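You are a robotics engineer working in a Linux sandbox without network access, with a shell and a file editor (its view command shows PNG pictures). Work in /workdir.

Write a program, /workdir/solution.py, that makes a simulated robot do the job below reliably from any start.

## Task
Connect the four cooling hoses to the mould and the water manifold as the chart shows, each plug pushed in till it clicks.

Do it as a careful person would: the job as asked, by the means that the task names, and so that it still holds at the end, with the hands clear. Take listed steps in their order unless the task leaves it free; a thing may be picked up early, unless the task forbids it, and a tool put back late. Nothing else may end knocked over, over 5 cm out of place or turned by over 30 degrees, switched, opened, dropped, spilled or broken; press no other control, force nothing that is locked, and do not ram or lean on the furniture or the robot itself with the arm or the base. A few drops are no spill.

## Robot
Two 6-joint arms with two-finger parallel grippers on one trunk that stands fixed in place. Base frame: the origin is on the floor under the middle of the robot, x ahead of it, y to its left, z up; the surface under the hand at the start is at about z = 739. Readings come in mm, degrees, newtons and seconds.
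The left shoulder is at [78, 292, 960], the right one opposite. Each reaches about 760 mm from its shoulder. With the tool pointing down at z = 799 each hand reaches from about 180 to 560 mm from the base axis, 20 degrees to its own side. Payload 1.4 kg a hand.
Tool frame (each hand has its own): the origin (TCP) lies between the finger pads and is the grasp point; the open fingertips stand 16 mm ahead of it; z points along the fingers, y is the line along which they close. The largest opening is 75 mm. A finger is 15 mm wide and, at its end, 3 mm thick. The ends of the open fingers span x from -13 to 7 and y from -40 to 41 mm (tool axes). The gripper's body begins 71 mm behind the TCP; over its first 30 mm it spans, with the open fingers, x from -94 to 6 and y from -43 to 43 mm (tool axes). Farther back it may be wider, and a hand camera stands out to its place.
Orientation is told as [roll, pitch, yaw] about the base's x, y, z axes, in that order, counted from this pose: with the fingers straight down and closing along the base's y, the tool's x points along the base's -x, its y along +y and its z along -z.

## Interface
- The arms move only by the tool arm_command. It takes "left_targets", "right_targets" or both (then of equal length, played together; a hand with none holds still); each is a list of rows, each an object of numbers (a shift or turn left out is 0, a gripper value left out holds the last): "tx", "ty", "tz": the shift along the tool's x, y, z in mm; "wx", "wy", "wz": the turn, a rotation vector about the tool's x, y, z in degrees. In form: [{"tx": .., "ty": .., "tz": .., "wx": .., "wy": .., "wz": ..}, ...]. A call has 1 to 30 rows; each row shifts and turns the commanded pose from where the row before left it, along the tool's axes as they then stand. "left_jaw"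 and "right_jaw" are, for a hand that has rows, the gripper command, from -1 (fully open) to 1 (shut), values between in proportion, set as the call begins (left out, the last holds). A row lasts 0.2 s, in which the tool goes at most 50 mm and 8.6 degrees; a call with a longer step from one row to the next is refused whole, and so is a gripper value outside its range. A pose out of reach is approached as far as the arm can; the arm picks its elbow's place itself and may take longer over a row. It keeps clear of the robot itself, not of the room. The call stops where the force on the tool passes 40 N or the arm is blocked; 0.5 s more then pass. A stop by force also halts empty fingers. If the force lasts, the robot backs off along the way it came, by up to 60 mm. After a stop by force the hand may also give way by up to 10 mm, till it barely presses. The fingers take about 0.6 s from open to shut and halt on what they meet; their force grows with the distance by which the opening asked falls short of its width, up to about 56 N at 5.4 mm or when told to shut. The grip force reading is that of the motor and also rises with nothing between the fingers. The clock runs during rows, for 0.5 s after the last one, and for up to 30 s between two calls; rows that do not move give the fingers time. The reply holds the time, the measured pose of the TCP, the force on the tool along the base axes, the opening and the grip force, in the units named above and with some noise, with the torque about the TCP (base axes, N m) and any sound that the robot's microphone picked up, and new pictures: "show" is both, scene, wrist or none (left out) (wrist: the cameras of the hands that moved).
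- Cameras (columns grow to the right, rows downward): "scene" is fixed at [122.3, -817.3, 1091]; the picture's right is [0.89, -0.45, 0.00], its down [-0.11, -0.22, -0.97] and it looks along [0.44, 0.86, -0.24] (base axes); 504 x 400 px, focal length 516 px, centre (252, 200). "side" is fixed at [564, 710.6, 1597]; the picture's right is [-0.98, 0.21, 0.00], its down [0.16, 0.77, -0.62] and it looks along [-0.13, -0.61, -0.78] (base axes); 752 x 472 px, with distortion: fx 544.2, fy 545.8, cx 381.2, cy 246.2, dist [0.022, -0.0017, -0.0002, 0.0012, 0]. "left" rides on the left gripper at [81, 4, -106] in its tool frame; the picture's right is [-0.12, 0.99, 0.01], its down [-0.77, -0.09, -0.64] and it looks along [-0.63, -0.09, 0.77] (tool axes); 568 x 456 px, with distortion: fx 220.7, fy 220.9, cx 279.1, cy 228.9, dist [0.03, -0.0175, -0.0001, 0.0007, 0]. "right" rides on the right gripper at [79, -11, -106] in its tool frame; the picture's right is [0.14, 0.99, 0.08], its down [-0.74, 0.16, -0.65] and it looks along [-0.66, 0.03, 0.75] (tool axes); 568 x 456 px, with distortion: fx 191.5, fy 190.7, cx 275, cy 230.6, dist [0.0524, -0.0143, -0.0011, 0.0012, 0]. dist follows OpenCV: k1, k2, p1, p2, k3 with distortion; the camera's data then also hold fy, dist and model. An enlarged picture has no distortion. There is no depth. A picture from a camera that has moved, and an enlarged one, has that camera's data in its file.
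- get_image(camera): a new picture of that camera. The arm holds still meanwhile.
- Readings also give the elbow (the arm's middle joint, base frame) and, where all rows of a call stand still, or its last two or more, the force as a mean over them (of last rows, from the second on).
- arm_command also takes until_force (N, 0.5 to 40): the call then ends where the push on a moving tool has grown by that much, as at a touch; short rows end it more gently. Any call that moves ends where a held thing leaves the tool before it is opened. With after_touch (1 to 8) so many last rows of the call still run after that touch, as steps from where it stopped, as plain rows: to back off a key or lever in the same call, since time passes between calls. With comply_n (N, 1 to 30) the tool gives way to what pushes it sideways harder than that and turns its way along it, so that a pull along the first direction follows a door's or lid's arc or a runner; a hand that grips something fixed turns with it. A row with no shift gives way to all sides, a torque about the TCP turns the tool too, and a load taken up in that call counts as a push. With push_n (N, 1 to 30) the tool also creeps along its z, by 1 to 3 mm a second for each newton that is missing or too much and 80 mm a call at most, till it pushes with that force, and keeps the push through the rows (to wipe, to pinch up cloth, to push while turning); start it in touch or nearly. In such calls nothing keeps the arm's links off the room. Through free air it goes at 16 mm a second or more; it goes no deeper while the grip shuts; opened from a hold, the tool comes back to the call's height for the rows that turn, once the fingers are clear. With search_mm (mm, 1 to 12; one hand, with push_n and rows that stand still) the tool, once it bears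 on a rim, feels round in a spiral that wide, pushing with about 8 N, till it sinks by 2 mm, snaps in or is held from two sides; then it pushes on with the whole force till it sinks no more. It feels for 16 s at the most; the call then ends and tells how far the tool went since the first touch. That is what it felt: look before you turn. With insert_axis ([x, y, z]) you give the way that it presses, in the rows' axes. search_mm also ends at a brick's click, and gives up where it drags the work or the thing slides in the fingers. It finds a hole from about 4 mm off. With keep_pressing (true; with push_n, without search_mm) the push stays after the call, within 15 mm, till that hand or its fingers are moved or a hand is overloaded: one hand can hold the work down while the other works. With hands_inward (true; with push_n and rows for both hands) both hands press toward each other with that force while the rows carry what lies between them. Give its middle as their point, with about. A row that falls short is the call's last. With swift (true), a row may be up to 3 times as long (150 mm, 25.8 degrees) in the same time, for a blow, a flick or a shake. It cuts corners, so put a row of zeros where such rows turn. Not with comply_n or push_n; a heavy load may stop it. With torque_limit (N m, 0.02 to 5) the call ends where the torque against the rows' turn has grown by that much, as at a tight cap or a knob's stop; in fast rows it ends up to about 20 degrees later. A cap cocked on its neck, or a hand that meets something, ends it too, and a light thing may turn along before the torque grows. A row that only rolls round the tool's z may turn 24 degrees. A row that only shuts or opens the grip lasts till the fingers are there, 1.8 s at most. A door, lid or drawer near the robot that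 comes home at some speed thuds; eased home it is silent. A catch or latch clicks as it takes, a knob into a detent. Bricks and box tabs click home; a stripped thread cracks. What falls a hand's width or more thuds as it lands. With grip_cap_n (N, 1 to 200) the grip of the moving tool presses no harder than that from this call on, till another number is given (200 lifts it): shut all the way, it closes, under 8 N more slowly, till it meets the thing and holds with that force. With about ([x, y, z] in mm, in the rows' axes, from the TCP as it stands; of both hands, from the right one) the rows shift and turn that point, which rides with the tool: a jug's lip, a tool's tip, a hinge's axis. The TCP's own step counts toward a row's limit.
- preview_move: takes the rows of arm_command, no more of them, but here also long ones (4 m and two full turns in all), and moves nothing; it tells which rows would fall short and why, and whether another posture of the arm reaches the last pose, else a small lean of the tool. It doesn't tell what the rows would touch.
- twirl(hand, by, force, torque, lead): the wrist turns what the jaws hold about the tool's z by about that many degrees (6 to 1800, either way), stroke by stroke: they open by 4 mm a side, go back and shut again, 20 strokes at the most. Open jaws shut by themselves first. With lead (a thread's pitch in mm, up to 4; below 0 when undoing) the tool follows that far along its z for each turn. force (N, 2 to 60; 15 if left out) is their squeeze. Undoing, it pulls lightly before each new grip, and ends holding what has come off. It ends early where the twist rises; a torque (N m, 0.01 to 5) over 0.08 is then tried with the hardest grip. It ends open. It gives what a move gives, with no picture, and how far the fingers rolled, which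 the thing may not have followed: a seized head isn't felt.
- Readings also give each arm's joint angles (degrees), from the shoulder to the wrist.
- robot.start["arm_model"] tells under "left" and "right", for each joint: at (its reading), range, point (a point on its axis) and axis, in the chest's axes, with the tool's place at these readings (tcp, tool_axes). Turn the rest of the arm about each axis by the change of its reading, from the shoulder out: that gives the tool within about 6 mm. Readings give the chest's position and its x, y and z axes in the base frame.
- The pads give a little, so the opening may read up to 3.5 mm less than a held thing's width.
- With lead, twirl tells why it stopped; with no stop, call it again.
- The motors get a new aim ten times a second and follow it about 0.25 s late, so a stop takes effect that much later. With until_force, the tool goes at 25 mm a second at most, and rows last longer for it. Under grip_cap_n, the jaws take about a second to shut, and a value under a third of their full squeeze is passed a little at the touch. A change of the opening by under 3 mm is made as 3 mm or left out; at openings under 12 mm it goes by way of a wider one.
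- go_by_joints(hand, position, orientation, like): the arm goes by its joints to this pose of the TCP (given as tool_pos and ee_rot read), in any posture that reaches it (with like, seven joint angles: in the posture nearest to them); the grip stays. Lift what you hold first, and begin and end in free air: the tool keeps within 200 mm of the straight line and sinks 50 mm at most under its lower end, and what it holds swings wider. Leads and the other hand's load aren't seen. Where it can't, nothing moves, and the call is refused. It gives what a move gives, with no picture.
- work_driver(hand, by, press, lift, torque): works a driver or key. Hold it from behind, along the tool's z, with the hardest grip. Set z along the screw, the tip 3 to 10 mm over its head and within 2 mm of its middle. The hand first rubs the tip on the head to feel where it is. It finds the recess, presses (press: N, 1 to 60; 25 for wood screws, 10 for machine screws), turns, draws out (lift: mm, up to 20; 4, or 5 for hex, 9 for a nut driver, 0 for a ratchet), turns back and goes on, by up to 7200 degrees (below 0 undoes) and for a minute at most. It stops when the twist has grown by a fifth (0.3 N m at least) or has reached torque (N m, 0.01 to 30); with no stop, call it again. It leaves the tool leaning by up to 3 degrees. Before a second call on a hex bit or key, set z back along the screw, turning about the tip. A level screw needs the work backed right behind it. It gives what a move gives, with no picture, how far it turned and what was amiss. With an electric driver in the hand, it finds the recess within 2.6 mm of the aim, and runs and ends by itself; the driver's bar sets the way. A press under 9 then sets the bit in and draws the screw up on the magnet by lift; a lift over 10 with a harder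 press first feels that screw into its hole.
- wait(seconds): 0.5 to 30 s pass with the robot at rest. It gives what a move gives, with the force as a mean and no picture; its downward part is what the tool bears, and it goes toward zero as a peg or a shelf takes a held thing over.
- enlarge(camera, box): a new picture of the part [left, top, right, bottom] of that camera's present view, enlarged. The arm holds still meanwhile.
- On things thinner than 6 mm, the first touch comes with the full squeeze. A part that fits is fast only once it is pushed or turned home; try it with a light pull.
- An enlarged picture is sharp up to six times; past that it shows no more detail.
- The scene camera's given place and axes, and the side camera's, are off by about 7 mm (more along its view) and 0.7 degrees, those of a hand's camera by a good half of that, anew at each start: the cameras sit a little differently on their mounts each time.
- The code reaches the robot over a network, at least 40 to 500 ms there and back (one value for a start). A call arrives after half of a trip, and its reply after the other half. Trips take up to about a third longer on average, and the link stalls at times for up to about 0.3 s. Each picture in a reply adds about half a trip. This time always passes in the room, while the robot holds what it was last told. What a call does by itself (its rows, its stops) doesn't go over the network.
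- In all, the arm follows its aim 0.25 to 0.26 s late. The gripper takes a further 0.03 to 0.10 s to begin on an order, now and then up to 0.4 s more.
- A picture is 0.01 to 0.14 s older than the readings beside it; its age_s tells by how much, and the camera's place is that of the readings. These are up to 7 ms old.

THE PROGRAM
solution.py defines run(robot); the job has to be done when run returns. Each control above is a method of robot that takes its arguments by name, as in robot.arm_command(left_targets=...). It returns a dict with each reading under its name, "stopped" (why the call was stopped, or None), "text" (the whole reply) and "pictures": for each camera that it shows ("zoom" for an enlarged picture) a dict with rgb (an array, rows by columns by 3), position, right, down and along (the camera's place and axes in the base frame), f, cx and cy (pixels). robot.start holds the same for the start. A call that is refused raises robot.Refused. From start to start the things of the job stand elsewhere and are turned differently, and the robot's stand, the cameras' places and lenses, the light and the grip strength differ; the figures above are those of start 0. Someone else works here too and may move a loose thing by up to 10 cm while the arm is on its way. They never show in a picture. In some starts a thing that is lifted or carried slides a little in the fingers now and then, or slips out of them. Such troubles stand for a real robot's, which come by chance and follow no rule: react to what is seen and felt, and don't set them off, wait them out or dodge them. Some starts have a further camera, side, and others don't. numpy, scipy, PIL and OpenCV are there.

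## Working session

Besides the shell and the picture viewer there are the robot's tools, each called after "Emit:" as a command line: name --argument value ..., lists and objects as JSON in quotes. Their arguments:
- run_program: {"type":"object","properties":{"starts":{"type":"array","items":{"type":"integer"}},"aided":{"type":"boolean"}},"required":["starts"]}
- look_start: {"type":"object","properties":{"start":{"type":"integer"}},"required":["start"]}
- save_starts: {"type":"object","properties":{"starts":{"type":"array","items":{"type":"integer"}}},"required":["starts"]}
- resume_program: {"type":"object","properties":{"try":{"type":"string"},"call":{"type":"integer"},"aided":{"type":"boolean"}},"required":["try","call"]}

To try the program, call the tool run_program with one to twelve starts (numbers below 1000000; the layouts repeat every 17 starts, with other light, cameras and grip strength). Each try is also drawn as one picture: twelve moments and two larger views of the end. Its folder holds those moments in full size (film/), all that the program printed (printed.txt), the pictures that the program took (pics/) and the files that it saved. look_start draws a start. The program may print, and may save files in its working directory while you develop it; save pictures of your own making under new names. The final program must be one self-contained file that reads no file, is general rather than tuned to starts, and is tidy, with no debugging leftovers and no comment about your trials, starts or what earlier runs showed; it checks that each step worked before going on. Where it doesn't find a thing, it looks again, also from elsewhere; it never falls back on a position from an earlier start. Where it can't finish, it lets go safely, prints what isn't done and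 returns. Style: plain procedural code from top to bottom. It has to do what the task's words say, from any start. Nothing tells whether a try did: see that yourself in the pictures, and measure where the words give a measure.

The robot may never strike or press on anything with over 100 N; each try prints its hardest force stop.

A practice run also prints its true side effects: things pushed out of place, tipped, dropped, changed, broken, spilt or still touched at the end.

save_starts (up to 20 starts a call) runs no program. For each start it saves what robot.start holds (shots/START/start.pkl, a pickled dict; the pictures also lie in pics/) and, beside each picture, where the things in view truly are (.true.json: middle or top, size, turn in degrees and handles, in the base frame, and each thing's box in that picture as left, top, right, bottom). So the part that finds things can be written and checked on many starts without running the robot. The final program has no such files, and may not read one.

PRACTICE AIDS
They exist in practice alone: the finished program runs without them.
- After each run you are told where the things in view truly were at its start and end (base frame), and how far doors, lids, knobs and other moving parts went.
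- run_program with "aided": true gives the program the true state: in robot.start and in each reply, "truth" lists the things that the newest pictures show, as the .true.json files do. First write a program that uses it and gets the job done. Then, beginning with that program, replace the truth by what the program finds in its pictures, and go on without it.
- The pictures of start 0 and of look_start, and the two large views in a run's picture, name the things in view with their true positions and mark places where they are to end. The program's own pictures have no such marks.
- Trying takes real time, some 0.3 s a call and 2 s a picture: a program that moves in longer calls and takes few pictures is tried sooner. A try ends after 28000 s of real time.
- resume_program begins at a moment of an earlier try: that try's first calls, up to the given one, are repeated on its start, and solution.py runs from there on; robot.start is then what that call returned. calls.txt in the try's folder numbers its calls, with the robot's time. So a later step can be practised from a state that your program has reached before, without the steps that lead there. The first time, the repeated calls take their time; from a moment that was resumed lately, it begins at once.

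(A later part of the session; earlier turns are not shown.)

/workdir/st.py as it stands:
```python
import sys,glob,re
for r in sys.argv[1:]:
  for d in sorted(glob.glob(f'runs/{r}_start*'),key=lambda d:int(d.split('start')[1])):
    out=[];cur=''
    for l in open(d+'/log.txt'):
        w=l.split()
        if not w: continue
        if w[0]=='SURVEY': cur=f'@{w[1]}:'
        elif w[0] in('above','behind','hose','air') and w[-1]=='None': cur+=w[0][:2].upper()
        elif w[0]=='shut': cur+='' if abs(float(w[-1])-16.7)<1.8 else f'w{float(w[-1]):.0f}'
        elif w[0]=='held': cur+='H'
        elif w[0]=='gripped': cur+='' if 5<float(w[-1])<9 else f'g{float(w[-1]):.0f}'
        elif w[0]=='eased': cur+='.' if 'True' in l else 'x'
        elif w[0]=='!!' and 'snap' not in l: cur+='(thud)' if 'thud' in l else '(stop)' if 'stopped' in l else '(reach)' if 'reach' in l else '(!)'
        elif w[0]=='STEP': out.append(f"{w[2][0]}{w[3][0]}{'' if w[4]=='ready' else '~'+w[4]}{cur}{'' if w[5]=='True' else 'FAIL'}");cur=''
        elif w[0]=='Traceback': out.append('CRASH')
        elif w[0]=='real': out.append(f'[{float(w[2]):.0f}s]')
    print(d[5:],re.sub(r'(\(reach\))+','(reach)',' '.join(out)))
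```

```bash
cd /workdir && cat src/f_plan.py
```

```text
# ---------------------------------------------------------------- choosing what to do

def hand_points(bot, hand, pose, opening):
    """Points on the outside of a hand's fingers, body and camera."""
    depths = [-62, -42, -20, 0, 13.7]
    z, share, side = (grid.ravel() for grid in np.meshgrid(np.linspace(-62, 13.7, 14), np.linspace(0, 1, 5), [-1, 1]))
    front, thickness = np.interp(z, depths, [-85, -50, -33, -17, -6]), np.interp(z, depths, [26, 20, 12, 6, 2.5])
    fingers = np.c_[FINGERTIP[0] + share * (front - FINGERTIP[0]), side * (opening / 2 + thickness), z]
    body = np.mgrid[-94:6:8j, -44:44:7j, -115:-71:4j].reshape(3, -1).T
    eye, axes = bot["mount"][hand]
    camera = eye - 12 * axes[:, 2] + 23 * unit(np.mgrid[-1:1:4j, -1:1:4j, -1:1:4j].reshape(3, -1).T)
    return pose[0] + np.vstack([fingers, body, camera]) @ pose[1].T


def leeway(bot, hand, pose):
    """How many degrees a pose leaves to the joints' ends, or millimetres to the robot's trunk if those are fewer."""
    return min(joint_room(joints_for(bot, hand, *pose)), box_gap(hand_points(bot, hand, pose, 40), *TRUNK).min() - 8)


def grasp_pose(rig, plug, grasp):
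    """The tool's pose for a grasp of a plug, and the direction from which it comes."""
    axes = axes_along(plug["axis"], grasp["roll"])
    tool = axes @ attitude(grasp["yaw"], grasp["lean"])
    position = plug["tip"] + axes @ [-grasp["back"] * rig["size"], 0, grasp["above"]]
    corners = np.array([[x, y * (grasp["opening"] / 2 + 2.5), FINGERTIP[2]] for x in (-6, 6.5) for y in (-1, 1)])
    sunk = max(-in_rig(rig, position + corners @ tool.T)[:, 2].min(), 0)
    return position + axes[:, 2] * sunk, tool, axes[:, 2]


def crowding(plug, opening):
    """How much of the places where the fingers come down beside a plug is taken by hoses or plugs, from 0 to 1."""
    view, axes = plug["view"], axes_along(plug["axis"])
    aside = np.linspace(9, opening / 2 + 4, 8)
    back, left = np.meshgrid(np.arange(-48, -24, 3), np.r_[-aside, aside])
    points = plug["tip"] + np.dstack([back, left, np.full(back.shape, -3)]) @ axes.T
    beside = np.abs(unit(np.cross(points - view["eye"], plug["axis"])) @ (plug["tip"] - view["eye"])) > 10.5
    return np.sum(sample(any_colour(view), project(view, points)) * beside) / (beside.sum() + 1)


def tightness(bot, rig, hand, plug, grasp, margin, rubbing=0.0):
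    """What a grasp of a lying plug costs by coming near the arm's limits, the rig or its hoses; infinite if too near.

    The fingertips alone may rub on something by so many millimetres.
    """
    position, tool, upward = grasp_pose(rig, plug, grasp)
    room = min(leeway(bot, hand, (position + lift * upward, tool)) for lift in (0, 57))
    if room < 1 + 2 * margin:
        return np.inf
    points = hand_points(bot, hand, (position, tool), grasp["opening"])
    swept = points + np.array([0, 20, 40, 62])[:, None, None] * upward
    gaps = np.minimum(clearance(rig, swept).min(axis=0) - margin, box_gap(in_rig(rig, points), *BENCH))
    if np.any(gaps < np.interp((points - position) @ tool[:, 2], [-70, -25, -10], [5, 1, 1 - rubbing])):
        return np.inf
    return max(5 - gaps.min(), 0) * 1.5 + max(14 - room, 0) / 3 + 3 * max(2 - hose_gap(rig, points), 0)


def best_grasp(bot, rig, hand, plug, ready, margin=0.0):
    """The cheapest grasp of a lying plug as (cost, grasp); with ready, only such that it can go straight into a port."""
    holds = [(0, HOLD_LEAN, HOLD_BACK)] if ready else [(0, 33, 34), (0, 15, 30), (0, 0, 28), (180, 0, 26), (180, 25, 22)]
    rolls = (0, 8, -8, 16, -16) + (() if ready else (23, -23, 30, -30, 38, -38))
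    openings = {width: (30 - width) / 8 + 40 * crowding(plug, width) for width in (30, 22)}
    best = (np.inf, None)
    for roll, (yaw, lean, back), opening in itertools.product(rolls, holds, openings):
        grasp = {"yaw": yaw, "lean": lean, "roll": roll, "back": back, "above": 7, "opening": opening}
        cost = (roll / 10) ** 2 + openings[opening] + yaw / 90
        if cost < best[0]:
            cost += tightness(bot, rig, hand, plug, grasp, margin, 0 if ready else 9)
        if cost < best[0]:
            best = (cost, grasp)
    return best


def hose_grip(bot, rig, hand, line):
    """The best grip of a traced hose, or None: far out and facing its end, yet above all that lies on the table.

    The hand can't turn fully toward the robot, so it may stand askew by an angle through which it first bends the hose.
    """
    grips = itertools.product(range(9, len(line) - 2), (0, 15, 30, 40, 50, 60), (0, 10, 20, 30, 40))
    for i, skew, lean in sorted(grips, key=lambda grip: -8 * grip[0] + abs(grip[1] - 15) + grip[2]):
        axes = turn([0, 0, SIDE[hand] * skew]) @ axes_along(unit(line[i + 2] - line[i - 2]))
        tool = axes @ attitude(0, lean)
        height = in_rig(rig, line[i])[2]
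        position = at_height(rig, line[i] + 3 * tool[:, 0], max(height - 6, 22))
        if height > 18 and min(leeway(bot, hand, (position + lift * UP, tool)) for lift in (0, 60)) > 3:
            return {"position": position, "tool": tool, "lean": lean, "skew": skew, "length": 8 * i}
    return None


def in_free_air(bot, rig, hand, pose):
    points = hand_points(bot, hand, pose, 45)
    return leeway(bot, hand, pose) > 3 and clearance(rig, points).min() > 15 and in_rig(rig, points)[:, 2].min() > 18


def grasp_in_air(bot, rig, hand, plug, grasp, shunned=None):
    """Like grasp_pose, for a plug in the air and with the hand rolled about it as far as need be.  None if none fits."""
    for roll in (0, 15, -15, 30, -30):
        position, tool, upward = grasp_pose(rig, plug, dict(grasp, roll=roll))
        poses = [(position + lift * upward, tool) for lift in (0, 30, 57)]
        points = np.vstack([hand_points(bot, hand, pose, grasp["opening"]) for pose in poses])
        if all(in_free_air(bot, rig, hand, pose) for pose in poses) and (shunned is None or cdist(points, shunned).min() > 22):
            return position, tool, upward
    return None


def passing_poses(bot, rig, hand, plug):
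    """The grasps by which the other hand takes a plug from the front and this one takes it back from behind, or None."""
    holder = hand_points(bot, hand, tool_pose(bot, hand), 8)
    for tilt in (0, 6, 12):
        front = grasp_in_air(bot, rig, OTHER[hand], plug, dict(FROM_THE_FRONT, lean=FROM_THE_FRONT["lean"] - tilt), holder)
        behind = grasp_in_air(bot, rig, hand, plug, dict(FROM_BEHIND, lean=FROM_BEHIND["lean"] + tilt))
        if front is not None and behind is not None:
            return front, behind
    return None


def port_pose(rig, port, held, offset):
    """The tool's pose that points the held plug straight at a port, its tip offset from it in the rig's axes."""
    across = unit(np.cross(held["axis"], [0, 1, 0]))
    tool = rig["axes"] @ turn([held["roll"], 0, 0]) @ np.array([held["axis"], np.cross(across, held["axis"]), across])
    return rig["ports"][port] + rig["axes"] @ offset - tool @ held["tip"], tool


def planned_hold(bot, rig, hand, port):
    """How a plug should lie in the fingers, with the least roll at which the hand can push hard enough at a port."""
    tool = attitude(0, HOLD_LEAN)
    for roll in (0, 8, 15, 22):
        held = {"tip": tool.T @ [HOLD_BACK * rig["size"], 0, -8], "axis": tool.T @ [1, 0, 0], "roll": -SIDE[hand] * roll}
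        q = joints_for(bot, hand, *port_pose(rig, port, held, [SEAT_DEPTH + 3, 0, 0]))
        pushing = q + joint_torques(hand, q, 28 * rig["axes"][:, 0], rig["ports"][port]) / STIFFNESS
        if min(joint_room(q) - 6, joint_room(pushing)) > 0:
            return dict(held, cost=abs(q[0]) / 15 + roll / 1.5)
    return dict(held, cost=np.inf)


def reach_cost(bot, rig, hand, port):
    return planned_hold(bot, rig, hand, port)["cost"]


def port_left(rig, port):
    return in_rig(rig, rig["ports"][port])[1]


def port_turns(rig, circuit):
    """Each free port's turn in the order in which the hoses least hinder each other.

    Short hoses come first, one by one, the wider loop before the one within it.  Then the long ones are made fast
    at the manifold, so that neither can push the other off the table.  Inner ports go before outer ones.
    """
    ranks = {}
    for colour, ends in circuit.items():
        for port in set(ends) - set(rig["seated"]):
            if is_short(rig, ends):
                ranks[port] = (colour not in rig["seated"].values(), port_left(rig, ends[1]) - port_left(rig, ends[0]))
            else:
                ranks[port] = (2 + (port == ends[0]), abs(port_left(rig, port) - MANIFOLD / 2))
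    return {port: sorted(set(ranks.values())).index(rank) for port, rank in ranks.items()}


def closing_cost(bot, rig, hand, first, second):
    """How awkward it is for a hand to bring the free end of the hose in one port round to another."""
    return reach_cost(bot, rig, hand, second) + 35 * (SIDE[hand] * (port_left(rig, second) - port_left(rig, first)) > 0)


def hose_steps(bot, rig, ends, plugs, turns):
    """The steps that would get one hose on, each with a cost.  Unless ready, a step only lays a plug anew."""
    free, short = [port for port in ends if port in turns], is_short(rig, ends)
    for plug, port in itertools.product(plugs[:len(free)], free):
        other, (ahead, left, _) = ends[port == ends[0]], in_rig(rig, middle_of(plug))
        step = {"plug": plug, "port": port, "other": other, "short": short, "anchor": None, "least_left": -np.inf}
        cost = 40 * turns[port] + 20 * (1 - plug["scores"][0])
        laying_cost = cost + 12
        if other in rig["seated"]:
            step["anchor"] = anchor_at(rig, other)
        elif short:
            cost += min(closing_cost(bot, rig, hand, port, other) for hand in HANDS) - PORTS[port][1] / 15
            laying_cost = cost + 12
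        else:
            mates = [mate for mate in plugs[:2] if mate is not plug]
            if (left > in_rig(rig, middle_of(mates[0]))[1] if mates else plug["axis"][1] > 0) != (port == ends[0]):
                continue
            if port == ends[0]:
                step["least_left"] = port_left(rig, other) + 500
                if (ahead < -140 or left < step["least_left"] - 60) and port not in rig["handled"]:
                    laying_cost = 40 * turns[other] - 16
        if step["anchor"] is None and ahead < EDGE + 25:
            laying_cost = -19
        yield cost, dict(step, ready=True)
        if not short or step["anchor"] is None:
            yield laying_cost, dict(step, ready=False)


def hose_options(bot, rig, ends, plugs, turns):
    """Each hand's ways to get one hose on, with their costs.  A step without a plug fetches a free end by its hose."""
    for (cost, step), hand in itertools.product(hose_steps(bot, rig, ends, plugs, turns), HANDS):
        grasp_cost, grasp = best_grasp(bot, rig, hand, step["plug"], step["ready"], 2.5 * step["ready"])
        cost += grasp_cost + abs(SIDE[hand] * step["plug"]["tip"][1] - SHOULDER[1]) / 200
        cost += reach_cost(bot, rig, hand, step["port"]) if step["ready"] else 0
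        yield cost, dict(step, hand=hand, grasp=grasp, place=middle_of(step["plug"]))
    for (other, port), hand in itertools.product((ends, ends[::-1]), HANDS):
        if is_short(rig, ends) and other in rig["seated"] and port in turns:
            anchor = anchor_at(rig, other)
            yield (40 * turns[port] + 5 + closing_cost(bot, rig, hand, other, port),
                   {"plug": None, "port": port, "other": other, "short": True, "anchor": anchor, "ready": True,
                    "hand": hand, "place": anchor})


def laying_places(rig, step):
    """Where a plug might be laid, as (cost, middle, axes): well inside the table, with its hose along the edge."""
    plug, anchor = step["plug"], step["anchor"]
    side = 1 if plug["axis"] @ rig["axes"][:, 1] > 0 else -1
    for ahead, shift, swing in itertools.product((-60, -80, -100, -120), range(-300, 301, 20), range(-30, 41, 10)):
        left, axes = in_rig(rig, middle_of(plug))[1] + shift, turn([0, 0, rig["yaw"] + side * (90 - swing)])
        middle = from_rig(rig, [ahead, left, PLUG_RADIUS + 1])
        pushed_back = max((middle_of(plug) - middle) @ axes[:, 0], 0)
        if anchor is None:
            safe = -175 < in_rig(rig, middle - (250 if step["short"] else 150) * axes[:, 0])[0] < -30
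        else:
            safe = np.linalg.norm(middle - anchor) < 480
        if safe and on_bench(rig, middle, 30):
            distance = np.linalg.norm(middle - middle_of(plug))
            unchanged = distance < 25 and axes[:, 0] @ plug["axis"] > 0.97
            yield (distance + 150 * unchanged + 2 * pushed_back + 2 * abs(swing) + 3 * max(step["least_left"] - left, 0),
                   middle, axes)


def plug_at(middle, axis):
    return {"tip": middle + 27 * axis, "axis": axis}


def can_take(bot, rig, hand, middle, axis, spring):
    """Whether a hand could take a plug from a place to a port, even if its hose springs back by some degrees."""
    sprung = [(turn([0, 0, angle]) @ axis, shift / 2) for angle, shift in itertools.product({-spring, spring}, repeat=2)]
    return all(tightness(bot, rig, hand, plug_at(middle + (30 + shift) * new - 30 * axis, new), READY, 2.5) < 9
               for new, shift in sprung)


def laying_pose(bot, rig, views, step):
    """The cost and the tool's pose of laying a plug in a free place from which a hand can take it when its turn comes."""
    hand, plug, later = step["hand"], step["plug"], dict(rig, seated=step["earlier"])
    costs, middles, frames = map(np.array, zip(*laying_places(rig, step)))
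    patches = middles[:, None] + np.mgrid[-36:24:11j, -25:25:11j, -5:-5:1j].reshape(3, -1).T @ frames.transpose(0, 2, 1)
    taken = np.max([sample(any_colour(view) - 0.7 * colour_maps(view)[plug["colour"]], project(view, patches))
                    for view in views], axis=0)
    costs += 1000 * np.mean(taken * (np.linalg.norm(np.cross(patches - plug["tip"], plug["axis"]), axis=2) > 13), axis=1)
    reach = {taker: reach_cost(bot, rig, taker, step["port"]) for taker in HANDS}
    outlooks = sorted((extra + 40 * (cost - min(reach.values())), taker, spring) for taker, cost in reach.items()
                      for extra, spring in ((0, 16), (100, 10), (250, 5), (500, 0)) if cost < np.inf)
    best = 3000, grasp_pose(rig, plug, step["grasp"])[:2]
    for i in np.argsort(costs):
        if costs[i] > best[0]:
            break
        pose = grasp_pose(rig, plug_at(middles[i], frames[i, :, 0]), dict(step["grasp"], roll=0))[:2]
        points = hand_points(bot, hand, pose, 30)
        if leeway(bot, hand, pose) < 3 or clearance(rig, points).min() < 8 or hose_gap(later, points) < 12:
            continue
        for extra, taker, spring in outlooks + [(1500, None, 0)]:
            if costs[i] + extra < best[0] and (not taker or can_take(bot, later, taker, middles[i], frames[i, :, 0], spring)):
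                best = costs[i] + extra, pose
                _D["lay"] = round(best[0]), in_rig(rig, middles[i]), round(heading(frames[i, :, 0])), taker, spring  #D
    return best


def choose_step(bot, rig, circuit, views, plugs, setbacks):
    """The easiest next step, or None.  What has gone wrong before counts as harder."""
    options, turns, best = [], port_turns(rig, circuit), (np.inf, None)
    for colour, ends in circuit.items():
        for cost, step in hose_options(bot, rig, ends, [plug for plug in plugs if plug["colour"] == colour], turns):
            cost += sum(3 + 4 * (setback["hand"] == step["hand"]) + 5 * (setback["ready"] == step["ready"])
                        for setback in setbacks if np.linalg.norm(setback["place"] - step["place"]) < 30)
            step["earlier"] = {port: hose for hose in circuit for port in circuit[hose]
                               if turns.get(port, -1) < turns[step["port"]]}
            options.append((cost, step))
    dbg("options", [(round(c), o["port"], o["hand"][0], o["ready"], round(in_rig(rig, o["place"])[1])) for c, o in sorted(options, key=lambda option: option[0])[:6] if c < np.inf])  #D
    for cost, step in sorted(options, key=lambda option: option[0]):
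        if cost < best[0] and not step["ready"]:
            _D["lay"] = None  #D
            cost += laying_pose(bot, rig, views, step)[0] / 40
            dbg("  lay", step["port"], step["hand"][0], in_rig(rig, step["place"]), _D["lay"])  #D
        if cost < best[0]:
            best = cost, step
    return best[1]
```

```bash
cd /workdir && cat src/b_kin.py
```

```text
# ---------------------------------------------------------------- geometry and kinematics

def unit(v):
    return v / np.linalg.norm(v, axis=-1, keepdims=True)


def turn(vector):
    """Rotation matrix of a rotation vector."""
    return cv2.Rodrigues(np.radians(np.array(vector, float)))[0]


def turn_vector(matrix):
    axis = (matrix - matrix.T)[[2, 0, 1], [1, 2, 0]] / 2
    sine = np.linalg.norm(axis)
    return axis * np.degrees(np.arctan2(sine, (np.trace(matrix) - 1) / 2)) / max(sine, 1e-12)


def heading(v):
    return np.degrees(np.arctan2(v[1], v[0]))


def wrap(angle):
    return (angle + 180) % 360 - 180


def plug_axes(yaw, pitch, roll=0.0):
    """Axes whose x points toward yaw, raised by pitch."""
    return turn([0, 0, yaw]) @ turn([0, -pitch, 0]) @ turn([roll, 0, 0])


def axes_along(axis, roll=0.0):
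    return plug_axes(heading(axis), np.degrees(np.arcsin(axis[2])), roll)


def attitude(yaw, lean, roll=0.0):
    """Tool axes with the fingers leaning from straight down toward yaw, rolled about that direction."""
    return turn([0, 0, yaw]) @ turn([roll, 0, 0]) @ turn([0, -lean, 0]) @ np.diag([-1.0, 1.0, -1.0])


def arm_chain(hand, q):
    """Points on the six joint axes followed by the TCP, the joint axes, and the tool's axes."""
    base = turn([0, 0, q[0]])
    upper, fore, wrist = (base @ turn([0, angle, 0]) for angle in np.cumsum(q[1:4]))
    tool = wrist @ turn([q[4], 0, 0]) @ turn([0, 0, q[5]])
    links = [SHOULDER * [1, SIDE[hand], 1], 20 * base[:, 0], UPPER_ARM * upper[:, 2], fore @ FOREARM,
             WRIST * wrist[:, 2], np.zeros(3), tool @ TOOL]
    axes = [UP, base[:, 1], base[:, 1], base[:, 1], wrist[:, 0], tool[:, 2]]
    return np.cumsum(links, axis=0), np.array(axes), tool


def forward(hand, q):
    points, _, tool = arm_chain(hand, q)
    return points[-1], tool


def inverse(hand, position, tool):
    """Joint angles for a pose; out of reach the elbow comes out straight, which is outside its range."""
    wrist = position - tool @ TOOL - SHOULDER * [1, SIDE[hand], 1]
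    local = turn([0, 0, -heading(wrist)]) @ tool
    pitch = np.arctan2(local[0, 2], local[2, 2]) % (2 * np.pi)
    out = np.hypot(*wrist[:2]) - 20 - WRIST * np.sin(pitch)
    up = wrist[2] - WRIST * np.cos(pitch)
    a, b = UPPER_ARM, np.linalg.norm(FOREARM)
    bend = np.arccos(np.clip((out ** 2 + up ** 2 - a ** 2 - b ** 2) / (2 * a * b), -1, 1))
    shoulder = np.arctan2(out, up) - np.arctan2(b * np.sin(bend), a + b * np.cos(bend))
    elbow = bend - np.arctan2(FOREARM[0], FOREARM[2])
    return np.degrees([np.radians(heading(wrist)), shoulder, elbow, pitch - shoulder - elbow,
                       -np.arcsin(local[1, 2]), np.arctan2(local[1, 0], local[1, 1])])


def joint_torques(hand, q, force, point):
    points, axes, _ = arm_chain(hand, q)
    return np.sum(np.cross(point - points[:6], force) * axes, axis=1) / 1000


def sag(hand, q, load=0.0):
    """How far the links stand from the motors' readings under their own weight and a load's torques."""
    points, axes, tool = arm_chain(hand, q)
    middles = np.vstack([(points[1:4] + points[2:5]) / 2, points[5] + 70 * tool[:, 2]])
    carried = np.array([13.7, 9.8, 5.9, 8.8]) * (np.arange(6)[:, None] <= [1, 2, 3, 5])
    moment = (carried @ middles - carried.sum(axis=1)[:, None] * points[:6]) / 1000
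    torque = moment[:, 0] * axes[:, 1] - moment[:, 1] * axes[:, 0] + load
    return FLEX * torque + PLAY * np.tanh(torque / 0.15)


def true_pose(hand, errors, q, load=0.0):
    """The tool's pose at motor readings q.  errors: joint zeros, arm shift, camera shift, camera turn."""
    position, tool = forward(hand, q + errors[:6] + sag(hand, q, load))
    return position + errors[6:9], tool


def joints_for(bot, hand, position, tool):
    """The motor readings at which the tool truly has this pose."""
    errors = bot["errors"][hand]
    q = inverse(hand, position - errors[6:9], tool)
    return q - errors[:6] - sag(hand, q)


def joint_room(q):
    return min(np.min(q - JOINT_MIN), np.min(JOINT_MAX - q))


# ---------------------------------------------------------------- moving

def read_pose(reply, hand):
    roll, pitch, yaw = reply[hand + "_ee_rot"]
    tool = turn([0, 0, yaw]) @ turn([0, pitch, 0]) @ attitude(0, 0, roll)
    return np.array(reply[hand + "_tool_pos"], float), tool


def tool_pose(bot, hand, load=0.0):
    return true_pose(hand, bot["errors"][hand], inverse(hand, *read_pose(bot["reply"], hand)), load)


def row_between(start, end):
    step = np.r_[start[1].T @ (end[0] - start[0]), turn_vector(start[1].T @ end[1])]
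    return dict(zip(("tx", "ty", "tz", "wx", "wy", "wz"), step.tolist()))


def poses_through(hand, start, waypoints):
    """Commanded poses through joint waypoints, close enough together for one row each."""
    poses, q = [start], inverse(hand, *start)
    for goal in waypoints:
        for count in itertools.count(1):
            part = poses[-1:] + [forward(hand, q + (goal - q) * (i + 1) / count) for i in range(count)]
            if all(np.linalg.norm(b[0] - a[0]) < 48 and np.linalg.norm(turn_vector(a[1].T @ b[1])) < 8.4
                   for a, b in zip(part, part[1:])):
                break
        poses, q = poses + part[1:], goal
    return poses


def drive(bot, paths, opening=None, rest=0):
    """Play joint waypoints for one or both hands, then rest some rows.  False if the robot stopped short."""
    poses = {hand: poses_through(hand, bot["command"][hand], path) for hand, path in paths.items()}
    length = max(map(len, poses.values())) + rest
    for first in range(0, length - 1, 30):
        arguments = {}
        for hand, own in poses.items():
            part = (own + own[-1:] * length)[first:min(first + 31, length)]
            arguments[hand + "_targets"] = [row_between(a, b) for a, b in zip(part, part[1:])]
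            if opening is not None:
                arguments[hand + "_jaw"] = float(1 - opening / 37.5)
            bot["command"][hand] = part[-1]
        bot["reply"] = bot["robot"].arm_command(**arguments)
        trace(bot, paths)  #D
        if any(sound in bot["reply"]["text"] for sound in ("snap", "click")):
            bot["clicked"] = True
        if bot["reply"]["stopped"] or "out of reach" in bot["reply"]["text"]:
            for hand in paths:
                bot["command"][hand] = read_pose(bot["reply"], hand)
            return False
    return True


def path_through(bot, hand, goals, step=35.0):
    """Joint waypoints that take the TCP in straight lines through the goal poses."""
    q, path = inverse(hand, *bot["command"][hand]), []
    for goal in goals:
        end = np.clip(joints_for(bot, hand, *goal), JOINT_MIN, JOINT_MAX)
        here, there = forward(hand, q)[0], forward(hand, end)[0]
        count = int(max(np.linalg.norm(there - here) / step, np.abs(end - q).max() / 6.5)) + 1
        for share in np.arange(1, count + 1) / count:
            blend = q + share * (end - q)
            straight = inverse(hand, here + share * (there - here), forward(hand, blend)[1])
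            path.append(np.clip(straight, JOINT_MIN, JOINT_MAX))
        q = end
    return path


def move(bot, hand, goals, step=35.0, opening=None, rest=0):
    return drive(bot, {hand: path_through(bot, hand, goals, step)}, opening, rest)


def creep(bot, hand, goal, point, direction, gaps, tolerance, most_lead, lead=(0, 0, 0)):
    """Near a pose along a direction, halting at the given gaps to steer a point of the tool back onto its line.

    Moving one way only keeps the joints' friction steady.  Returns the lead that the command needs, or None
    if something holds the hand back.
    """
    (position, tool), lead, halts = goal, np.array(lead, float), np.r_[gaps, gaps[-1] - 0.3 * np.arange(1, 8)]
    for i, (gap, next_gap) in enumerate(zip(halts, halts[1:])):
        if not move(bot, hand, [(position + lead - gap * direction, tool)], step=4 if i else 10):
            return None
        here, axes = tool_pose(bot, hand)
        miss = here - position + (axes - tool) @ point + gap * direction
        dbg("   creep", gap, miss)  #D
        if np.linalg.norm(lead - miss) > most_lead:
            dbg("  held back", lead - miss)  #D
            return None
        if i + 1 >= len(gaps) and np.linalg.norm(np.cross(miss, direction)) < tolerance:
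            break
        ahead = max(miss @ direction, -0.5)
        if i > 0:
            lead -= 0.7 * np.clip(miss - ahead * direction, -12, 12) + np.clip(ahead - 1, 0, gap - next_gap) * direction
    return lead


def poses_between(start, end, count):
    swing = turn_vector(end[1] @ start[1].T)
    return [(start[0] + share * (end[0] - start[0]), turn(share * swing) @ start[1]) for share in np.linspace(0, 1, count)]


def mirrored(hand, x, y, z, yaw, lean):
    return np.array([x, SIDE[hand] * y, z], float), attitude(SIDE[hand] * yaw, lean)


def move_both(bot, stance, opening=None, rest=0):
    """Take both hands to mirror images of one stance (x, y, z, yaw, lean) in free air."""
    return drive(bot, {hand: path_through(bot, hand, [mirrored(hand, *stance)]) for hand in HANDS}, opening, rest)


# ---------------------------------------------------------------- pictures

def picture_pose(picture):
    left, _, right = np.linalg.svd(np.array([picture["right"], picture["down"], picture["along"]]).T)
    return np.array(picture["position"], float), left @ right


def wake(robot):
    """Gather what the robot tells of itself at the start."""
    bot = {"robot": robot, "reply": robot.start, "lens": robot.start["pictures"], "command": {}, "mount": {}, "errors": {}}
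    for hand in HANDS:
        position, tool = bot["command"][hand] = read_pose(robot.start, hand)
        eye, axes = picture_pose(robot.start["pictures"][hand])
        bot["mount"][hand] = tool.T @ (eye - position), tool.T @ axes
        bot["errors"][hand] = np.zeros(15)
    return bot


def camera_pose(mount, errors, position, tool):
    return position + tool @ (mount[0] + errors[9:12]), tool @ turn(errors[12:15]) @ mount[1]


def place_view(bot, view):
    """Give a view the true poses of its tool and camera, as far as the arm's errors are known."""
    hand = view["hand"]
    view["tool"] = true_pose(hand, bot["errors"][hand], view["q"])
    view["eye"], view["axes"] = camera_pose(bot["mount"][hand], bot["errors"][hand], *view["tool"])
    return view


def look(bot, hand, window):
    """An undistorted picture by a hand's camera; window is (left, top, right, bottom) in focal lengths."""
    lens = bot["lens"][hand]
    height, width = lens["rgb"].shape[:2]
    box = np.array(window) * lens["f"] + [lens["cx"], lens["cy"]] * 2
    box = np.clip(box, [0, 0, 40, 40], [width - 40, height - 40, width, height])
    picture = bot["robot"].enlarge(camera=hand, box=[int(edge) for edge in box])["pictures"]["zoom"]
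    eye, axes = picture_pose(picture)
    tool = axes @ bot["mount"][hand][1].T
    view = {"hand": hand, "rgb": np.asarray(picture["rgb"], np.uint8), "f": picture["f"],
            "centre": np.array([picture["cx"], picture["cy"]]) - 0.5,
            "q": inverse(hand, eye - tool @ bot["mount"][hand][0], tool)}
    keep(bot, view)  #D
    return place_view(bot, view)


def look_at(bot, hand, points, margin=0.0):
    """A picture enlarged to the given points and a margin around them."""
    eye, axes = camera_pose(bot["mount"][hand], bot["errors"][hand], *tool_pose(bot, hand))
    local = (np.atleast_2d(points) - eye) @ axes
    depth = np.maximum(local[:, 2:], 20)
    return look(bot, hand, np.r_[((local[:, :2] - margin) / depth).min(axis=0),
                                 ((local[:, :2] + margin) / depth).max(axis=0)])


def project(view, points):
    local = (points - view["eye"]) @ view["axes"]
    return local[..., :2] / np.maximum(local[..., 2:], 1) * view["f"] + view["centre"]


def bearings(view, pixels):
    """Unit rays through pixels, in the camera's own axes."""
    flat = (np.reshape(pixels, (-1, 2)) - view["centre"]) / view["f"]
    return unit(np.c_[flat, np.ones(len(flat))])


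def sample(image, pixels):
    """Values of an image at a two-dimensional array of pixels; zero outside it."""
    return cv2.remap(image, pixels.astype(np.float32), None, cv2.INTER_LINEAR)
```

```bash
cd /workdir && python3 st.py 028; cat seg.sh; ls runs | tail -14; . ./seg.sh; W=190; seg 028.27 86
```

```text
028_start21 2l@56:. 6l~fetch@68:. 3r@85:. 5r~fetch@97:. 1l~lay@114: Fr@121:. Rr~lay@133: 4l~lay@140: Rr@147:. 4l@159:(stop)FAIL 4r@168:. 1l@180:. [1372s]
028_start23 1l~lay@50: 2l@57:. 6l~fetch@69:. 3r@86:. 5r~fetch@98:. Fr~lay@121: Fr@128:. Rr@140:(stop). 4r@152:. 1r@164:. [1309s]
028_start25 2l@51:. 6l~fetch@63:. 5r~lay@80: 5l@87:. 3l~fetch@99:. 1l~lay@116: Fl@123:. Rr~lay@151: 4l~lay@158: Rl@165:. 4l@177:. 1l@189:. [1533s]
028_start26 2l~lay@50: 2l@57:. 6l~fetch@69:. 3r@86:(stop)FAIL 3r@93:. 5r~fetch@105:. 1l~lay@122: Fr@129:. Rr~lay@141: Rr@148:. 4l@160:x. 1l@173:. [1406s]
028_start27 Fl~lay@50: 2l@57:. 6l~fetch@69:. 5r@86:(stop)xHHH 3l~fetch@98:. 1l~lay@115: Fl@122:. Rr~lay@134:HFAIL Rr~lay@140:HFAIL Rr~lay@146:HFAIL Rl~lay@152: Rr~lay@159:HFAIL Rr~lay@165:HFAIL Rl~lay@171: Rr@178:. 4l@190:. 1l@202:. [1618s]
028_start32 1l~lay@50: Fr~lay@57: 2l@64:. 6l~fetch@76:. 3l@93:ABFAIL 3l@98:ABFAIL 3l~lay@103: 3l@110:. 5r~fetch@122:. Fr@139:. Rr~lay@151: 4l~lay@158: Rl@165:. 4l@177:. 1l@189:. [1654s]
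028_start34 2l@50:. 6l~fetch@62:. 3r@79:. 5r~fetch@91:. 1l~lay@108: Fl@115:x. Rl@132:. 4l@144:. 1l@156:. [1267s]
028_start36 5r~lay@50: 2l~lay@57: 2l@64:. 6l~fetch@88:. 3r@108:. 5r~fetch@120:(thud)FAIL 5r~fetch@138:. 1l~lay@155: Fl@162:. 4l~lay@174: Rl@181:. 4l~lay@193: 4l@202:. 1l@214:. [1552s]
028_start37 2l@50:. 6l~fetch@62:. 3r~lay@79: 3r@86:. 5r~fetch@98:. Fl@115:. 4l~lay@127: Rl@134:. 4l@146:. 1l@158:. [1282s]
028_start39 2l@50:. 6l~fetch@62:. 3r~lay@79: 3r@86:. 5r~fetch@98:. Fr~lay@118: Fr~lay@125: Fr@132:. 4l~lay@144: Rr~lay@151: Rr@158:. 4r@170:. 1l~lay@182: 1l@191:. [1555s]
028_start41 2l@50:. 6l~fetch@62:. 3r@79:. 5r~fetch@91:. Fr@108:. Rr@120:. 4l@132:(stop)FAIL 4r@141:x. 1l@154:. [1226s]
028_start45 2l@50:. 6l~fetch@62:. 5r~lay@79: 5l@86:. 3l~fetch@98:g12(stop)FAIL 3l~fetch@115:HO. 1l~lay@134: Fl@141:. Rr@153:. 4l@165:. 1l@177:. [1408s]
seg () { awk -v n="$2" '$1=="SURVEY"{p=($2==n)} p' runs/${1/./_start}/log.txt | tr -d "'," | grep -vE "${3:-creep|push|  port|heard: snap.$}" | sed 's/np.float32//g;s/array//g;s/hand: //;s/  */ /g;s/\(\.[0-9][0-9]\)[0-9]*/\1/g' | cut -c1-${W:-230}; }
027_start33
027_start35
028_start21
028_start23
028_start25
028_start26
028_start27
028_start32
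028_start34
028_start36
028_start37
028_start39
028_start41
028_start45
SURVEY 86 call 232 4 [(b -156 244 9 98 98) (r -79 177 9 76 97) (b -118 -328 10 -86 92) (g 47 -474 9 -51 91) (r -71 -363 9 -69 90) (g -37 -212 9 99 88)]
options [(13 5 r False -474) (18 5 r False -212) (18 5 l False -212) (19 5 r True -474) (23 3 r True -474) (25 1 l False 244)]
 lay 5 r [ 47. -473.6 8.7] (671 ([ -60. -293.6 9.7]) -67 left 16)
 lay 5 r [ -36.9 -212.4 8.9] (700 ([ -80. -212.4 9.7]) 93 right 16)
 lay 5 l [ -36.9 -212.4 8.9] (700 ([ -80. -212.4 9.7]) 93 right 16)
 above 90 [(([ 63.8 -495.5 8.9]) [(0.95)])]
 behind 91 [ 64.7 -496.5 6.6] 1.09 0.93 0.79 [0 35.0 0 44.0 7 30]
 shut 92 [0.1 1. 1. ] [-0. -1. 1.] 17.5
 hold 94 0.76 [44.6 0.6 -8.1] [ 0.9 -1.9] 0.76 0.68 0.56
 fits 2.0 2.0
 aimed 97 0 0.5 [ 7.6 -0.3 5.7]
 entered [2.1 1.1 1.7]
 !! t 456.9 call 282 [stopped in row 3 (right hand): the force on the tool passed its limit at 40 N (the readings are from after the stop); the commanded pose is now the measured one]
 eased [12. -0.2 1.5] False 23
 STUCK [8.1 2.1 6.6]
 held back [-12.4 7.8 -4.2]
 held back [-11.5 8.3 -3.8]
 held back [-11.9 7.8 -2.9]
STEP - 5 right ready True
```

```bash
cd /workdir && . ./seg.sh; W=150; seg 028.27 86 "  port" | sed -n '8,80p'; echo; seg 028.27 134 "  port"; head -12 runs/028_start27/log.txt | cut -c1-400
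```

```text
 creep 47.0 [0.6 0.9 1.6]
 creep 38.0 [1.4 0.7 1.9]
 creep 30.0 [-0.5 0.6 0.3]
 creep 23.0 [ 0.1 0.1 -0.7]
 shut 92 [0.1 1. 1. ] [-0. -1. 1.] 17.5
 creep 9.0 [ 2.7 4.3 12.5]
 creep 6.0 [1.4 3. 8. ]
 creep 3.0 [0.6 1.8 2.6]
 creep 0.0 [-1.6 2.6 -0. ]
 creep -0.3 [-1.3 2.2 -0.3]
 creep -0.6 [-1.1 1.4 -0.4]
 hold 94 0.76 [44.6 0.6 -8.1] [ 0.9 -1.9] 0.76 0.68 0.56
 fits 2.0 2.0
 creep 24.0 [-6.1 -3. -8.9]
 creep 19.0 [-7.4 -3. -8.7]
 creep 14.5 [-3. -3.9 -6.3]
 creep 11.0 [-0.6 -1.7 -2.4]
 creep 8.0 [-0.4 -0.7 -1.3]
 creep 5.5 [-0.2 0. 0.2]
 creep 3.5 [0.1 0. 0.3]
 aimed 97 0 0.5 [ 7.6 -0.3 5.7]
 entered [2.1 1.1 1.7]
 push 3 [3.5 1. 1.2] 7.49
 push 6 [4.6 0.4 0.9] 7.02
 push 9 [ 8.2 -0.5 0.6] 15.22
 push 12 [ 9.7 -1.3 -0. ] 17.97
 push 15 [10.5 -2. -0.2] 17.99
 push 18 [11. -2.9 -0.9] 25.69
 push 20 [11.7 -3.5 -0.4] 20.53
 push 21 [12.6 -3.9 -0.3] 22.91
 push 21 [14. -4. -0.7] 29.87
 !! t 456.9 call 282 [stopped in row 3 (right hand): the force on the tool passed its limit at 40 N (the readings are from after the stop); the comman
 push 23 [ 3.2 3.2 -4. ] 7.86
 eased [12. -0.2 1.5] False 23
 STUCK [8.1 2.1 6.6]
 creep 47.0 [ 8.1 -8. 0.3]
 creep 38.0 [10.4 -8. 2.2]
 creep 30.0 [ 5. -2.2 2.9]
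 held back [-12.4 7.8 -4.2]
 creep 47.0 [ 8.5 -8.2 2.5]
 creep 38.0 [ 9.9 -8.2 3.6]
 creep 30.0 [ 4.5 -2.6 1.6]
 held back [-11.5 8.3 -3.8]
 creep 47.0 [ 8.9 -8.2 2.3]
 creep 38.0 [10. -8.1 3.5]
 creep 30.0 [ 4.8 -2.2 0.7]
 held back [-11.9 7.8 -2.9]
STEP - 5 right ready True

SURVEY 134 call 480 4 [(b -144 212 9 75 98) (r -79 176 9 76 97) (r -71 -363 10 -68 87)]
options [(5 RETURN r True -363) (15 RETURN r False -363) (19 RETURN l True -363) (21 RETURN l False -363) (53 4 l False 176) (60 4 l True 176)]
 above 138 [(([ -62.5 -387.3 10.6]) [(0.99)])]
 behind 139 [ -62.6 -387.2 10. ] 1.66 1.0 0.77 [0 35.0 0 44.0 7 30]
 creep 47.0 [ 8.6 -7.3 7. ]
 creep 38.0 [10.1 -7.6 6.9]
 held back [-10.1 7.6 -6.9]
STEP - RETURN right lay False
calibrated 0.56 {'left': array([ 0.2,  0.1, -0. ,  0.7,  2. ,  0.2, -0.1, -0.6,  0.3,  0.6,  2.1, -3.2, -0. , -0.5,  0.1]), 'right': array([-0.8,  0. ,  0.1,  1.3, -1. , -4.8,  0.1,  0.6, -0.3,  1.8, -3.8, -0.5,  0. ,  0.2, -0.3])} {'origin': array([532.6, 187.6, 737.4]), 'yaw': np.float64(3.337729827155174), 'axes': array([[ 1. , -0.1,  0. ],
       [ 0.1,  1. ,  0. ],
       [ 0. ,  0. ,  1. ]]), 'size': np.float64(1.0536083406589583), 'ports': {'1': array([526.5, 293.2, 815.1]), '4': array([528.7, 250.7, 774.9]), '2': array([531.4, 208.6, 815.2]), '5': array([533.8, 166.4, 774.8]), '3': array([536.6, 124.5, 815.3]), '6': array([538.3,  82.6, 775.5]), 'FLOW': array([546.7, -55.1, 783.6]), 'RETURN': array([ 551.1, -129.1,  783.5])}, 'seated': {}, 'unlatched': se
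{'green': ['5', '3'], 'yellow': ['2', '6'], 'red': ['4', 'RETURN'], 'blue': ['1', 'FLOW']}
SURVEY 50 call 69 4 [('r', -79, 177, 9, 76, 97), ('b', -195, -248, 9, -95, 95), ('b', -157, 324, 9, 86, 95), ('y', -2, 226, 9, 87, 92), ('g', 47, -475, 9, -51, 91), ('g', -36, -213, 9, 98, 89), ('y', -58, -74, 9, -100, 87), ('r', -71, -363, 10, -69, 87)]
options [(-16, 'FLOW', 'l', False, -248), (-15, 'FLOW', 'r', False, -248), (4, '2', 'l', True, -74), (12, '2', 'l', False, 226), (13, '2', 'l', False, -74), (16, '2', 'r', False, -74)]
  lay FLOW l [-195.5 -248.3    9.1] (158, array([-120. , -328.3,    9.7]), -87, 'left', 16)
  lay FLOW r [-195.5 -248.3    9.1] (158, array([-120. , -328.3,    9.7]), -87, 'left', 16)
  above 54 [(array([-201.6, -276.9,   11.6]), [np.float32(1.0)])]
  behind 55 [-201.7 -277.3   10.2] 3.4 1.0 0.81 [0, 33, 0, 34, 7, 22]
   creep 47.0 [0.6 1.3 1.9]
   creep 38.0 [1.3 0.5 3.9]
```

```bash
cd /workdir && cat tr.py; python3 tr.py 028.27 right 450 480 | cut -c1-220; grep -n "!!" runs/028_start*/log.txt | grep -v "snap.\]" | cut -c1-260
```

```text
from dv import *
bot,V,L=load(sys.argv[1].replace('.','_start'));rig=L['notes']['rig'];h=sys.argv[2]
for c,o in L['trace']:
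    if float(sys.argv[3])<=o['time_s']<=float(sys.argv[4]) and h in c:
        bot['reply']=o;p,R=tool_pose(bot,h);pc,Rc=true_pose(h,bot['errors'][h],inverse(h,*c[h]))
        print(o['time_s'],inverse(h,*read_pose(o,h)).round(),in_rig(rig,p),'cmd',in_rig(rig,pc),o[h+'_contact_force'],o[h+'_width'],o[h+'_finger_force'])
451.2 [46. 68. 49. 22. 13. 50.] [-25.5 -32.2  50.1] cmd [103.7 -77.9 153.7] [-20.4, 0.0, 2.3] 17.5 54.5
453.5 [47. 68. 48. 23. 14. 50.] [-24.3 -32.4  50.3] cmd [110.1 -82.  159.6] [-22.9, 0.3, 0.6] 17.5 54.8
455.7 [47. 68. 47. 23. 14. 50.] [-23.  -32.4  49.7] cmd [110.7 -82.2 159.6] [-29.3, -5.5, 1.9] 17.5 54.7
456.9 [47. 69. 47. 24. 13. 51.] [-32.7 -25.7  48.1] cmd [120.3 -90.1 171.5] [-6.6, -4.1, -1.2] 17.5 54.7
459.0 [48. 62. 65.  5. 14. 52.] [-37.4 -23.8  48.1] cmd [-57.5 -26.6  51. ] [11.7, 12.8, -6.5] 17.5 55.1
463.1 [47. 61. 66.  4. 15. 50.] [-27.8 -29.5  52.1] cmd [-37.6 -24.2  47.1] [-2.0, -1.2, 0.4] 26.5 0.1
464.4 [47. 56. 70.  5. 16. 50.] [-35.5 -37.2  75.1] cmd [-48.2 -29.3  74.7] [4.5, 5.3, -2.0] 26.5 0.1
466.3 [49. 43. 70. 19. 16. 51.] [-62.2 -46.5 175.9] cmd [-67.7 -38.7 180. ] [-4.2, -4.8, -2.3] 26.5 0.0
467.5 [48. 48. 57. 31. 13. 51.] [-57.4 -42.9 183. ] cmd [-63. -38. 180.] [-2.8, -1.2, -1.6] 26.5 0.1
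469.2 [47. 54. 64. 18. 13. 51.] [-46.6 -40.  103.3] cmd [-54.6 -33.6  98.3] [-4.7, -4.2, 1.5] 26.5 0.1
470.0 [47. 56. 63. 17. 13. 50.] [-44.5 -40.1  89.2] cmd [-51.6 -31.9  88.9] [-2.1, -1.9, 0.3] 26.5 0.0
471.3 [47. 58. 62. 17. 12. 50.] [-39.5 -38.8  82.7] cmd [-48.8 -30.4  80.4] [-3.8, -2.7, 0.3] 26.5 0.0
472.7 [47. 59. 61. 16. 13. 50.] [-42.  -31.4  75.9] cmd [-53.4 -23.2  71.7] [1.2, 2.0, 0.7] 26.5 0.0
474.2 [47. 59. 62. 14. 14. 49.] [-34.8 -39.2  72.5] cmd [-42.1 -31.5  75.8] [1.1, 1.7, -0.3] 32.4 0.0
475.4 [47. 54. 65. 16. 14. 49.] [-40.5 -45.1 101.2] cmd [-51.8 -36.2 103.8] [1.6, 1.8, -2.5] 32.4 0.0
476.9 [48. 45. 65. 25. 15. 50.] [-62.5 -52.5 172.8] cmd [-70.  -45.1 180. ] [-4.3, -4.8, -1.6] 32.4 0.1
478.5 [47. 54. 64. 17. 13. 50.] [-47.6 -41.5 100.3] cmd [-54.6 -33.6  98.3] [-0.7, -0.7, 1.3] 27.4 0.1
479.4 [47. 56. 63. 17. 13. 50.] [-44.1 -40.3  91.4] cmd [-51.6 -31.9  88.9] [-2.3, -2.0, 0.0] 27.4 0.2
runs/028_start21/log.txt:291:   !! t 930.9 call 560 ['stopped in row 5 (left hand): the held thing left the tool; the commanded pose is now the measured one']
runs/028_start23/log.txt:252:   !! t 771.8 call 493 ['stopped in row 23 (left hand): the arm was blocked (arm near the other arm); the commanded pose is now the measured one']
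runs/028_start26/log.txt:108:   !! t 396.5 call 248 ['stopped in row 15 (right hand): the held thing left the tool; the commanded pose is now the measured one']
runs/028_start27/log.txt:141:   !! t 456.9 call 282 ['stopped in row 3 (right hand): the force on the tool passed its limit at 40 N (the readings are from after the stop); the commanded pose is now the measured one']
runs/028_start36/log.txt:189:   !! t 621.6 call 408 ['heard: thud']
runs/028_start41/log.txt:259:   !! t 725.1 call 472 ['stopped in row 5 (left hand): the held thing left the tool; the commanded pose is now the measured one']
runs/028_start45/log.txt:157:   !! t 528.5 call 340 ['stopped in row 5 (left hand): the held thing left the tool; the commanded pose is now the measured one']
```

```bash
cd /workdir && . ./seg.sh; W=190; seg 028.36 120; echo; seg 028.45 98; seg 028.45 115 "push|  port"| head -40; echo; seg 028.32 93; seg 028.32 103
```

```text
SURVEY 120 call 349 4 [(b -162 284 8 103 96) (r -91 97 9 92 94) (r -126 -452 8 -90 86) (b -93 -282 9 -77 85)]
options [(9 5 r True -61) (25 1 l False 284) (42 5 l True -61) (49 FLOW l True -282) (50 FLOW r True -282) (56 FLOW r False -282)]
 hose 124 28 (([-189.2 -57.7 22. ]) 30 15 168)
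 astride 126 [-0.3 -0.4 -5.1]
 gripped 6.8
 aim [112.6 32. ]
 air 127 (([-197.3 128. 157.4]) ([ 2.9 6.9 13.3]) ([3.9 4.2]) [(0.66) (0.79) (0.57)])
 shut 130 [-0.1 -0.1 -0.5] [ 0.8 -0.1 0.1] 16.9
 shut 131 [-3.8 -0.4 -2. ] [-3.7 -0.4 -2. ] 16.7
 hold 132 0.71 [42.1 1. -9.6] [1.4 1.2] 0.44 0.71 0.59 0.48
 fits 5.03 5.03
 !! t 621.6 call 408 [heard: thud]
STEP - 5 right fetch False
 seated 3 [(0.81 0.3) (0.77 -1.9)]

SURVEY 98 call 292 4 [(b -178 208 8 88 100) (r -95 -451 9 -88 98) (r -155 95 10 96 98) (b -163 -360 9 -92 96)]
options [(7 3 l True -20) (24 1 l False 208) (43 3 r True -20) (46 FLOW l True -360) (53 FLOW r False -360) (55 FLOW l False -360)]
 hose 102 28 (([-109.9 -10.3 22. ]) 0 40 72)
 astride 104 [ 2.9 -0.2 -1.7]
 gripped 11.5
 aim [-107.6 27. ]
 air 105 (([-189.3 -200. 25.4]) ([-39.8 -53.6 -85.8]) ([-34.9 -33.5]) [(0.96) (0.88) (0.99)])
 aim [-70. 61.3]
 air 108 (([ -19.6 -208.5 134. ]) ([-49.9 110.5 29.7]) ([24.8 4.6]) [(0.36) (0.65) (0.94)])
 shut 111 [-1.6 -1.3 -1. ] [-1.6 -2.5 -0.1] 16.6
 shut 112 [-1.8 -0.6 -0.6] [ 0.4 1.1 -0.7] 15.8
 !! t 528.5 call 340 [stopped in row 5 (left hand): the held thing left the tool; the commanded pose is now the measured one]
STEP - 3 left fetch False
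 seated 5 [(0.75 1.2) (0.78 1.9)]
SURVEY 115 call 355 4 [(b -178 209 9 88 99) (r -94 -450 9 -82 98) (r -155 95 10 96 97) (b -162 -360 9 -92 96) (g -118 -215 9 -101 90)]
options [(19 3 l True -20) (21 3 l True -215) (24 1 l False 209) (46 FLOW l True -360) (51 3 r True -20) (53 FLOW r False -360)]
 hose 119 5 None
 hose 121 26 (([-114.5 -152.4 23.6]) 0 15 184)
 astride 123 [-1.7 -0.1 -2.4]
 gripped 6.3
 aim [-107.6 32. ]
 air 124 (([-193.8 -185.6 136.3]) ([ -8.5 -11.3 -2.8]) ([-6.9 -1. ]) [(0.75) (0.84) (0.65)])
 creep 47.0 [-0.4 1.9 4.2]
 creep 38.0 [0.5 1.7 3.7]
 creep 30.0 [ 0.9 -0.8 0.7]
 creep 23.0 [0.7 0.2 1.7]
 shut 127 [-0.7 0.8 1.1] [-0.6 -0. 0.3] 16.6
 creep 47.0 [ 0.2 1.6 -1.3]
 creep 38.0 [1.9 0.7 3.4]
 creep 30.0 [-0.1 0.6 0.4]
 creep 23.0 [ 0.2 0.3 -0.5]
 shut 128 [ 0.1 -0.3 0.2] [ 1.2 -0.9 1.1] 16.6
 creep 9.0 [ 8.6 -6.8 10.3]
 creep 6.0 [ 6.5 -7.3 8.8]
 creep 3.0 [ 4.4 -3.4 4.4]
 creep 0.0 [ 1.9 -0.9 0.8]
 hold 129 0.68 [43.5 -0.3 -7.1] [-0.5 0.7] 0.68 0.49 0.51 0.57
 fits 10.69 10.69
 creep 24.0 [-0. -0.3 -3.7]
 creep 19.0 [ 0. -0.2 -1.9]
 creep 14.5 [-0.7 0.4 -0.8]
 creep 11.0 [-1.1 0.2 -0.7]
 creep 8.0 [-1.3 0.3 -0.5]
 creep 5.5 [-0.7 0.2 0.1]
 creep 3.5 [-0.7 -0.4 0.5]
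 aimed 133 0 0.5 [-4.8 6.9 -6.7]
 entered [ 1.9 -0. 0.1]
 !! t 657.2 call 426 [heard: snap]
 eased [13.4 -0.2 0.7] True 18
STEP - 3 left fetch True

SURVEY 93 call 260 4 [(b -134 127 10 93 99) (r -74 129 9 85 99) (r -141 -404 10 -111 98) (b -73 -440 8 -80 94) (g -48 -73 9 89 90) (g -87 -358 9 -95 63)]
options [(11 3 l True -358) (12 5 l True -358) (16 3 l False -73) (17 5 l False -73) (18 3 r False -73) (18 3 r False -358)]
 above 97 None
STEP - 3 left ready False
SURVEY 103 call 288 4 [(b -133 128 10 93 99) (r -74 130 9 85 99) (r -141 -404 10 -111 98) (b -73 -439 8 -80 94) (g -48 -73 9 88 91) (g -87 -358 9 -95 63)]
options [(16 3 l False -73) (17 3 r False -73) (17 5 l False -73) (18 5 r False -73) (24 3 r False -358) (26 5 r False -358)]
 lay 3 l [-48.1 -72.7 8.8] (402 ([-80. 227.3 9.7]) 93 left 10)
 lay 3 r [-48.1 -72.7 8.8] (397 ([ -80. -152.7 9.7]) 93 right 16)
 lay 5 l [-48.1 -72.7 8.8] (402 ([-80. 227.3 9.7]) 93 left 10)
 lay 5 r [-48.1 -72.7 8.8] (419 ([ -80. -152.7 9.7]) 93 right 16)
 lay 3 r [ -86.7 -357.7 8.9] (138 ([ -60. -317.7 9.7]) -77 left 16)
 lay 5 r [ -86.7 -357.7 8.9] (138 ([ -60. -317.7 9.7]) -77 left 16)
 above 107 [(([-47.5 -47.7 7.7]) [(0.96)])]
 behind 108 [-47.1 -47.8 6.1] -4.27 0.97 0.85 [180 25 -8 22 7 30]
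 shut 109 [ 0.2 -1.3 -1.4] [ 0. -0.4 -0.2] 17.4
STEP - 3 left lay True
```

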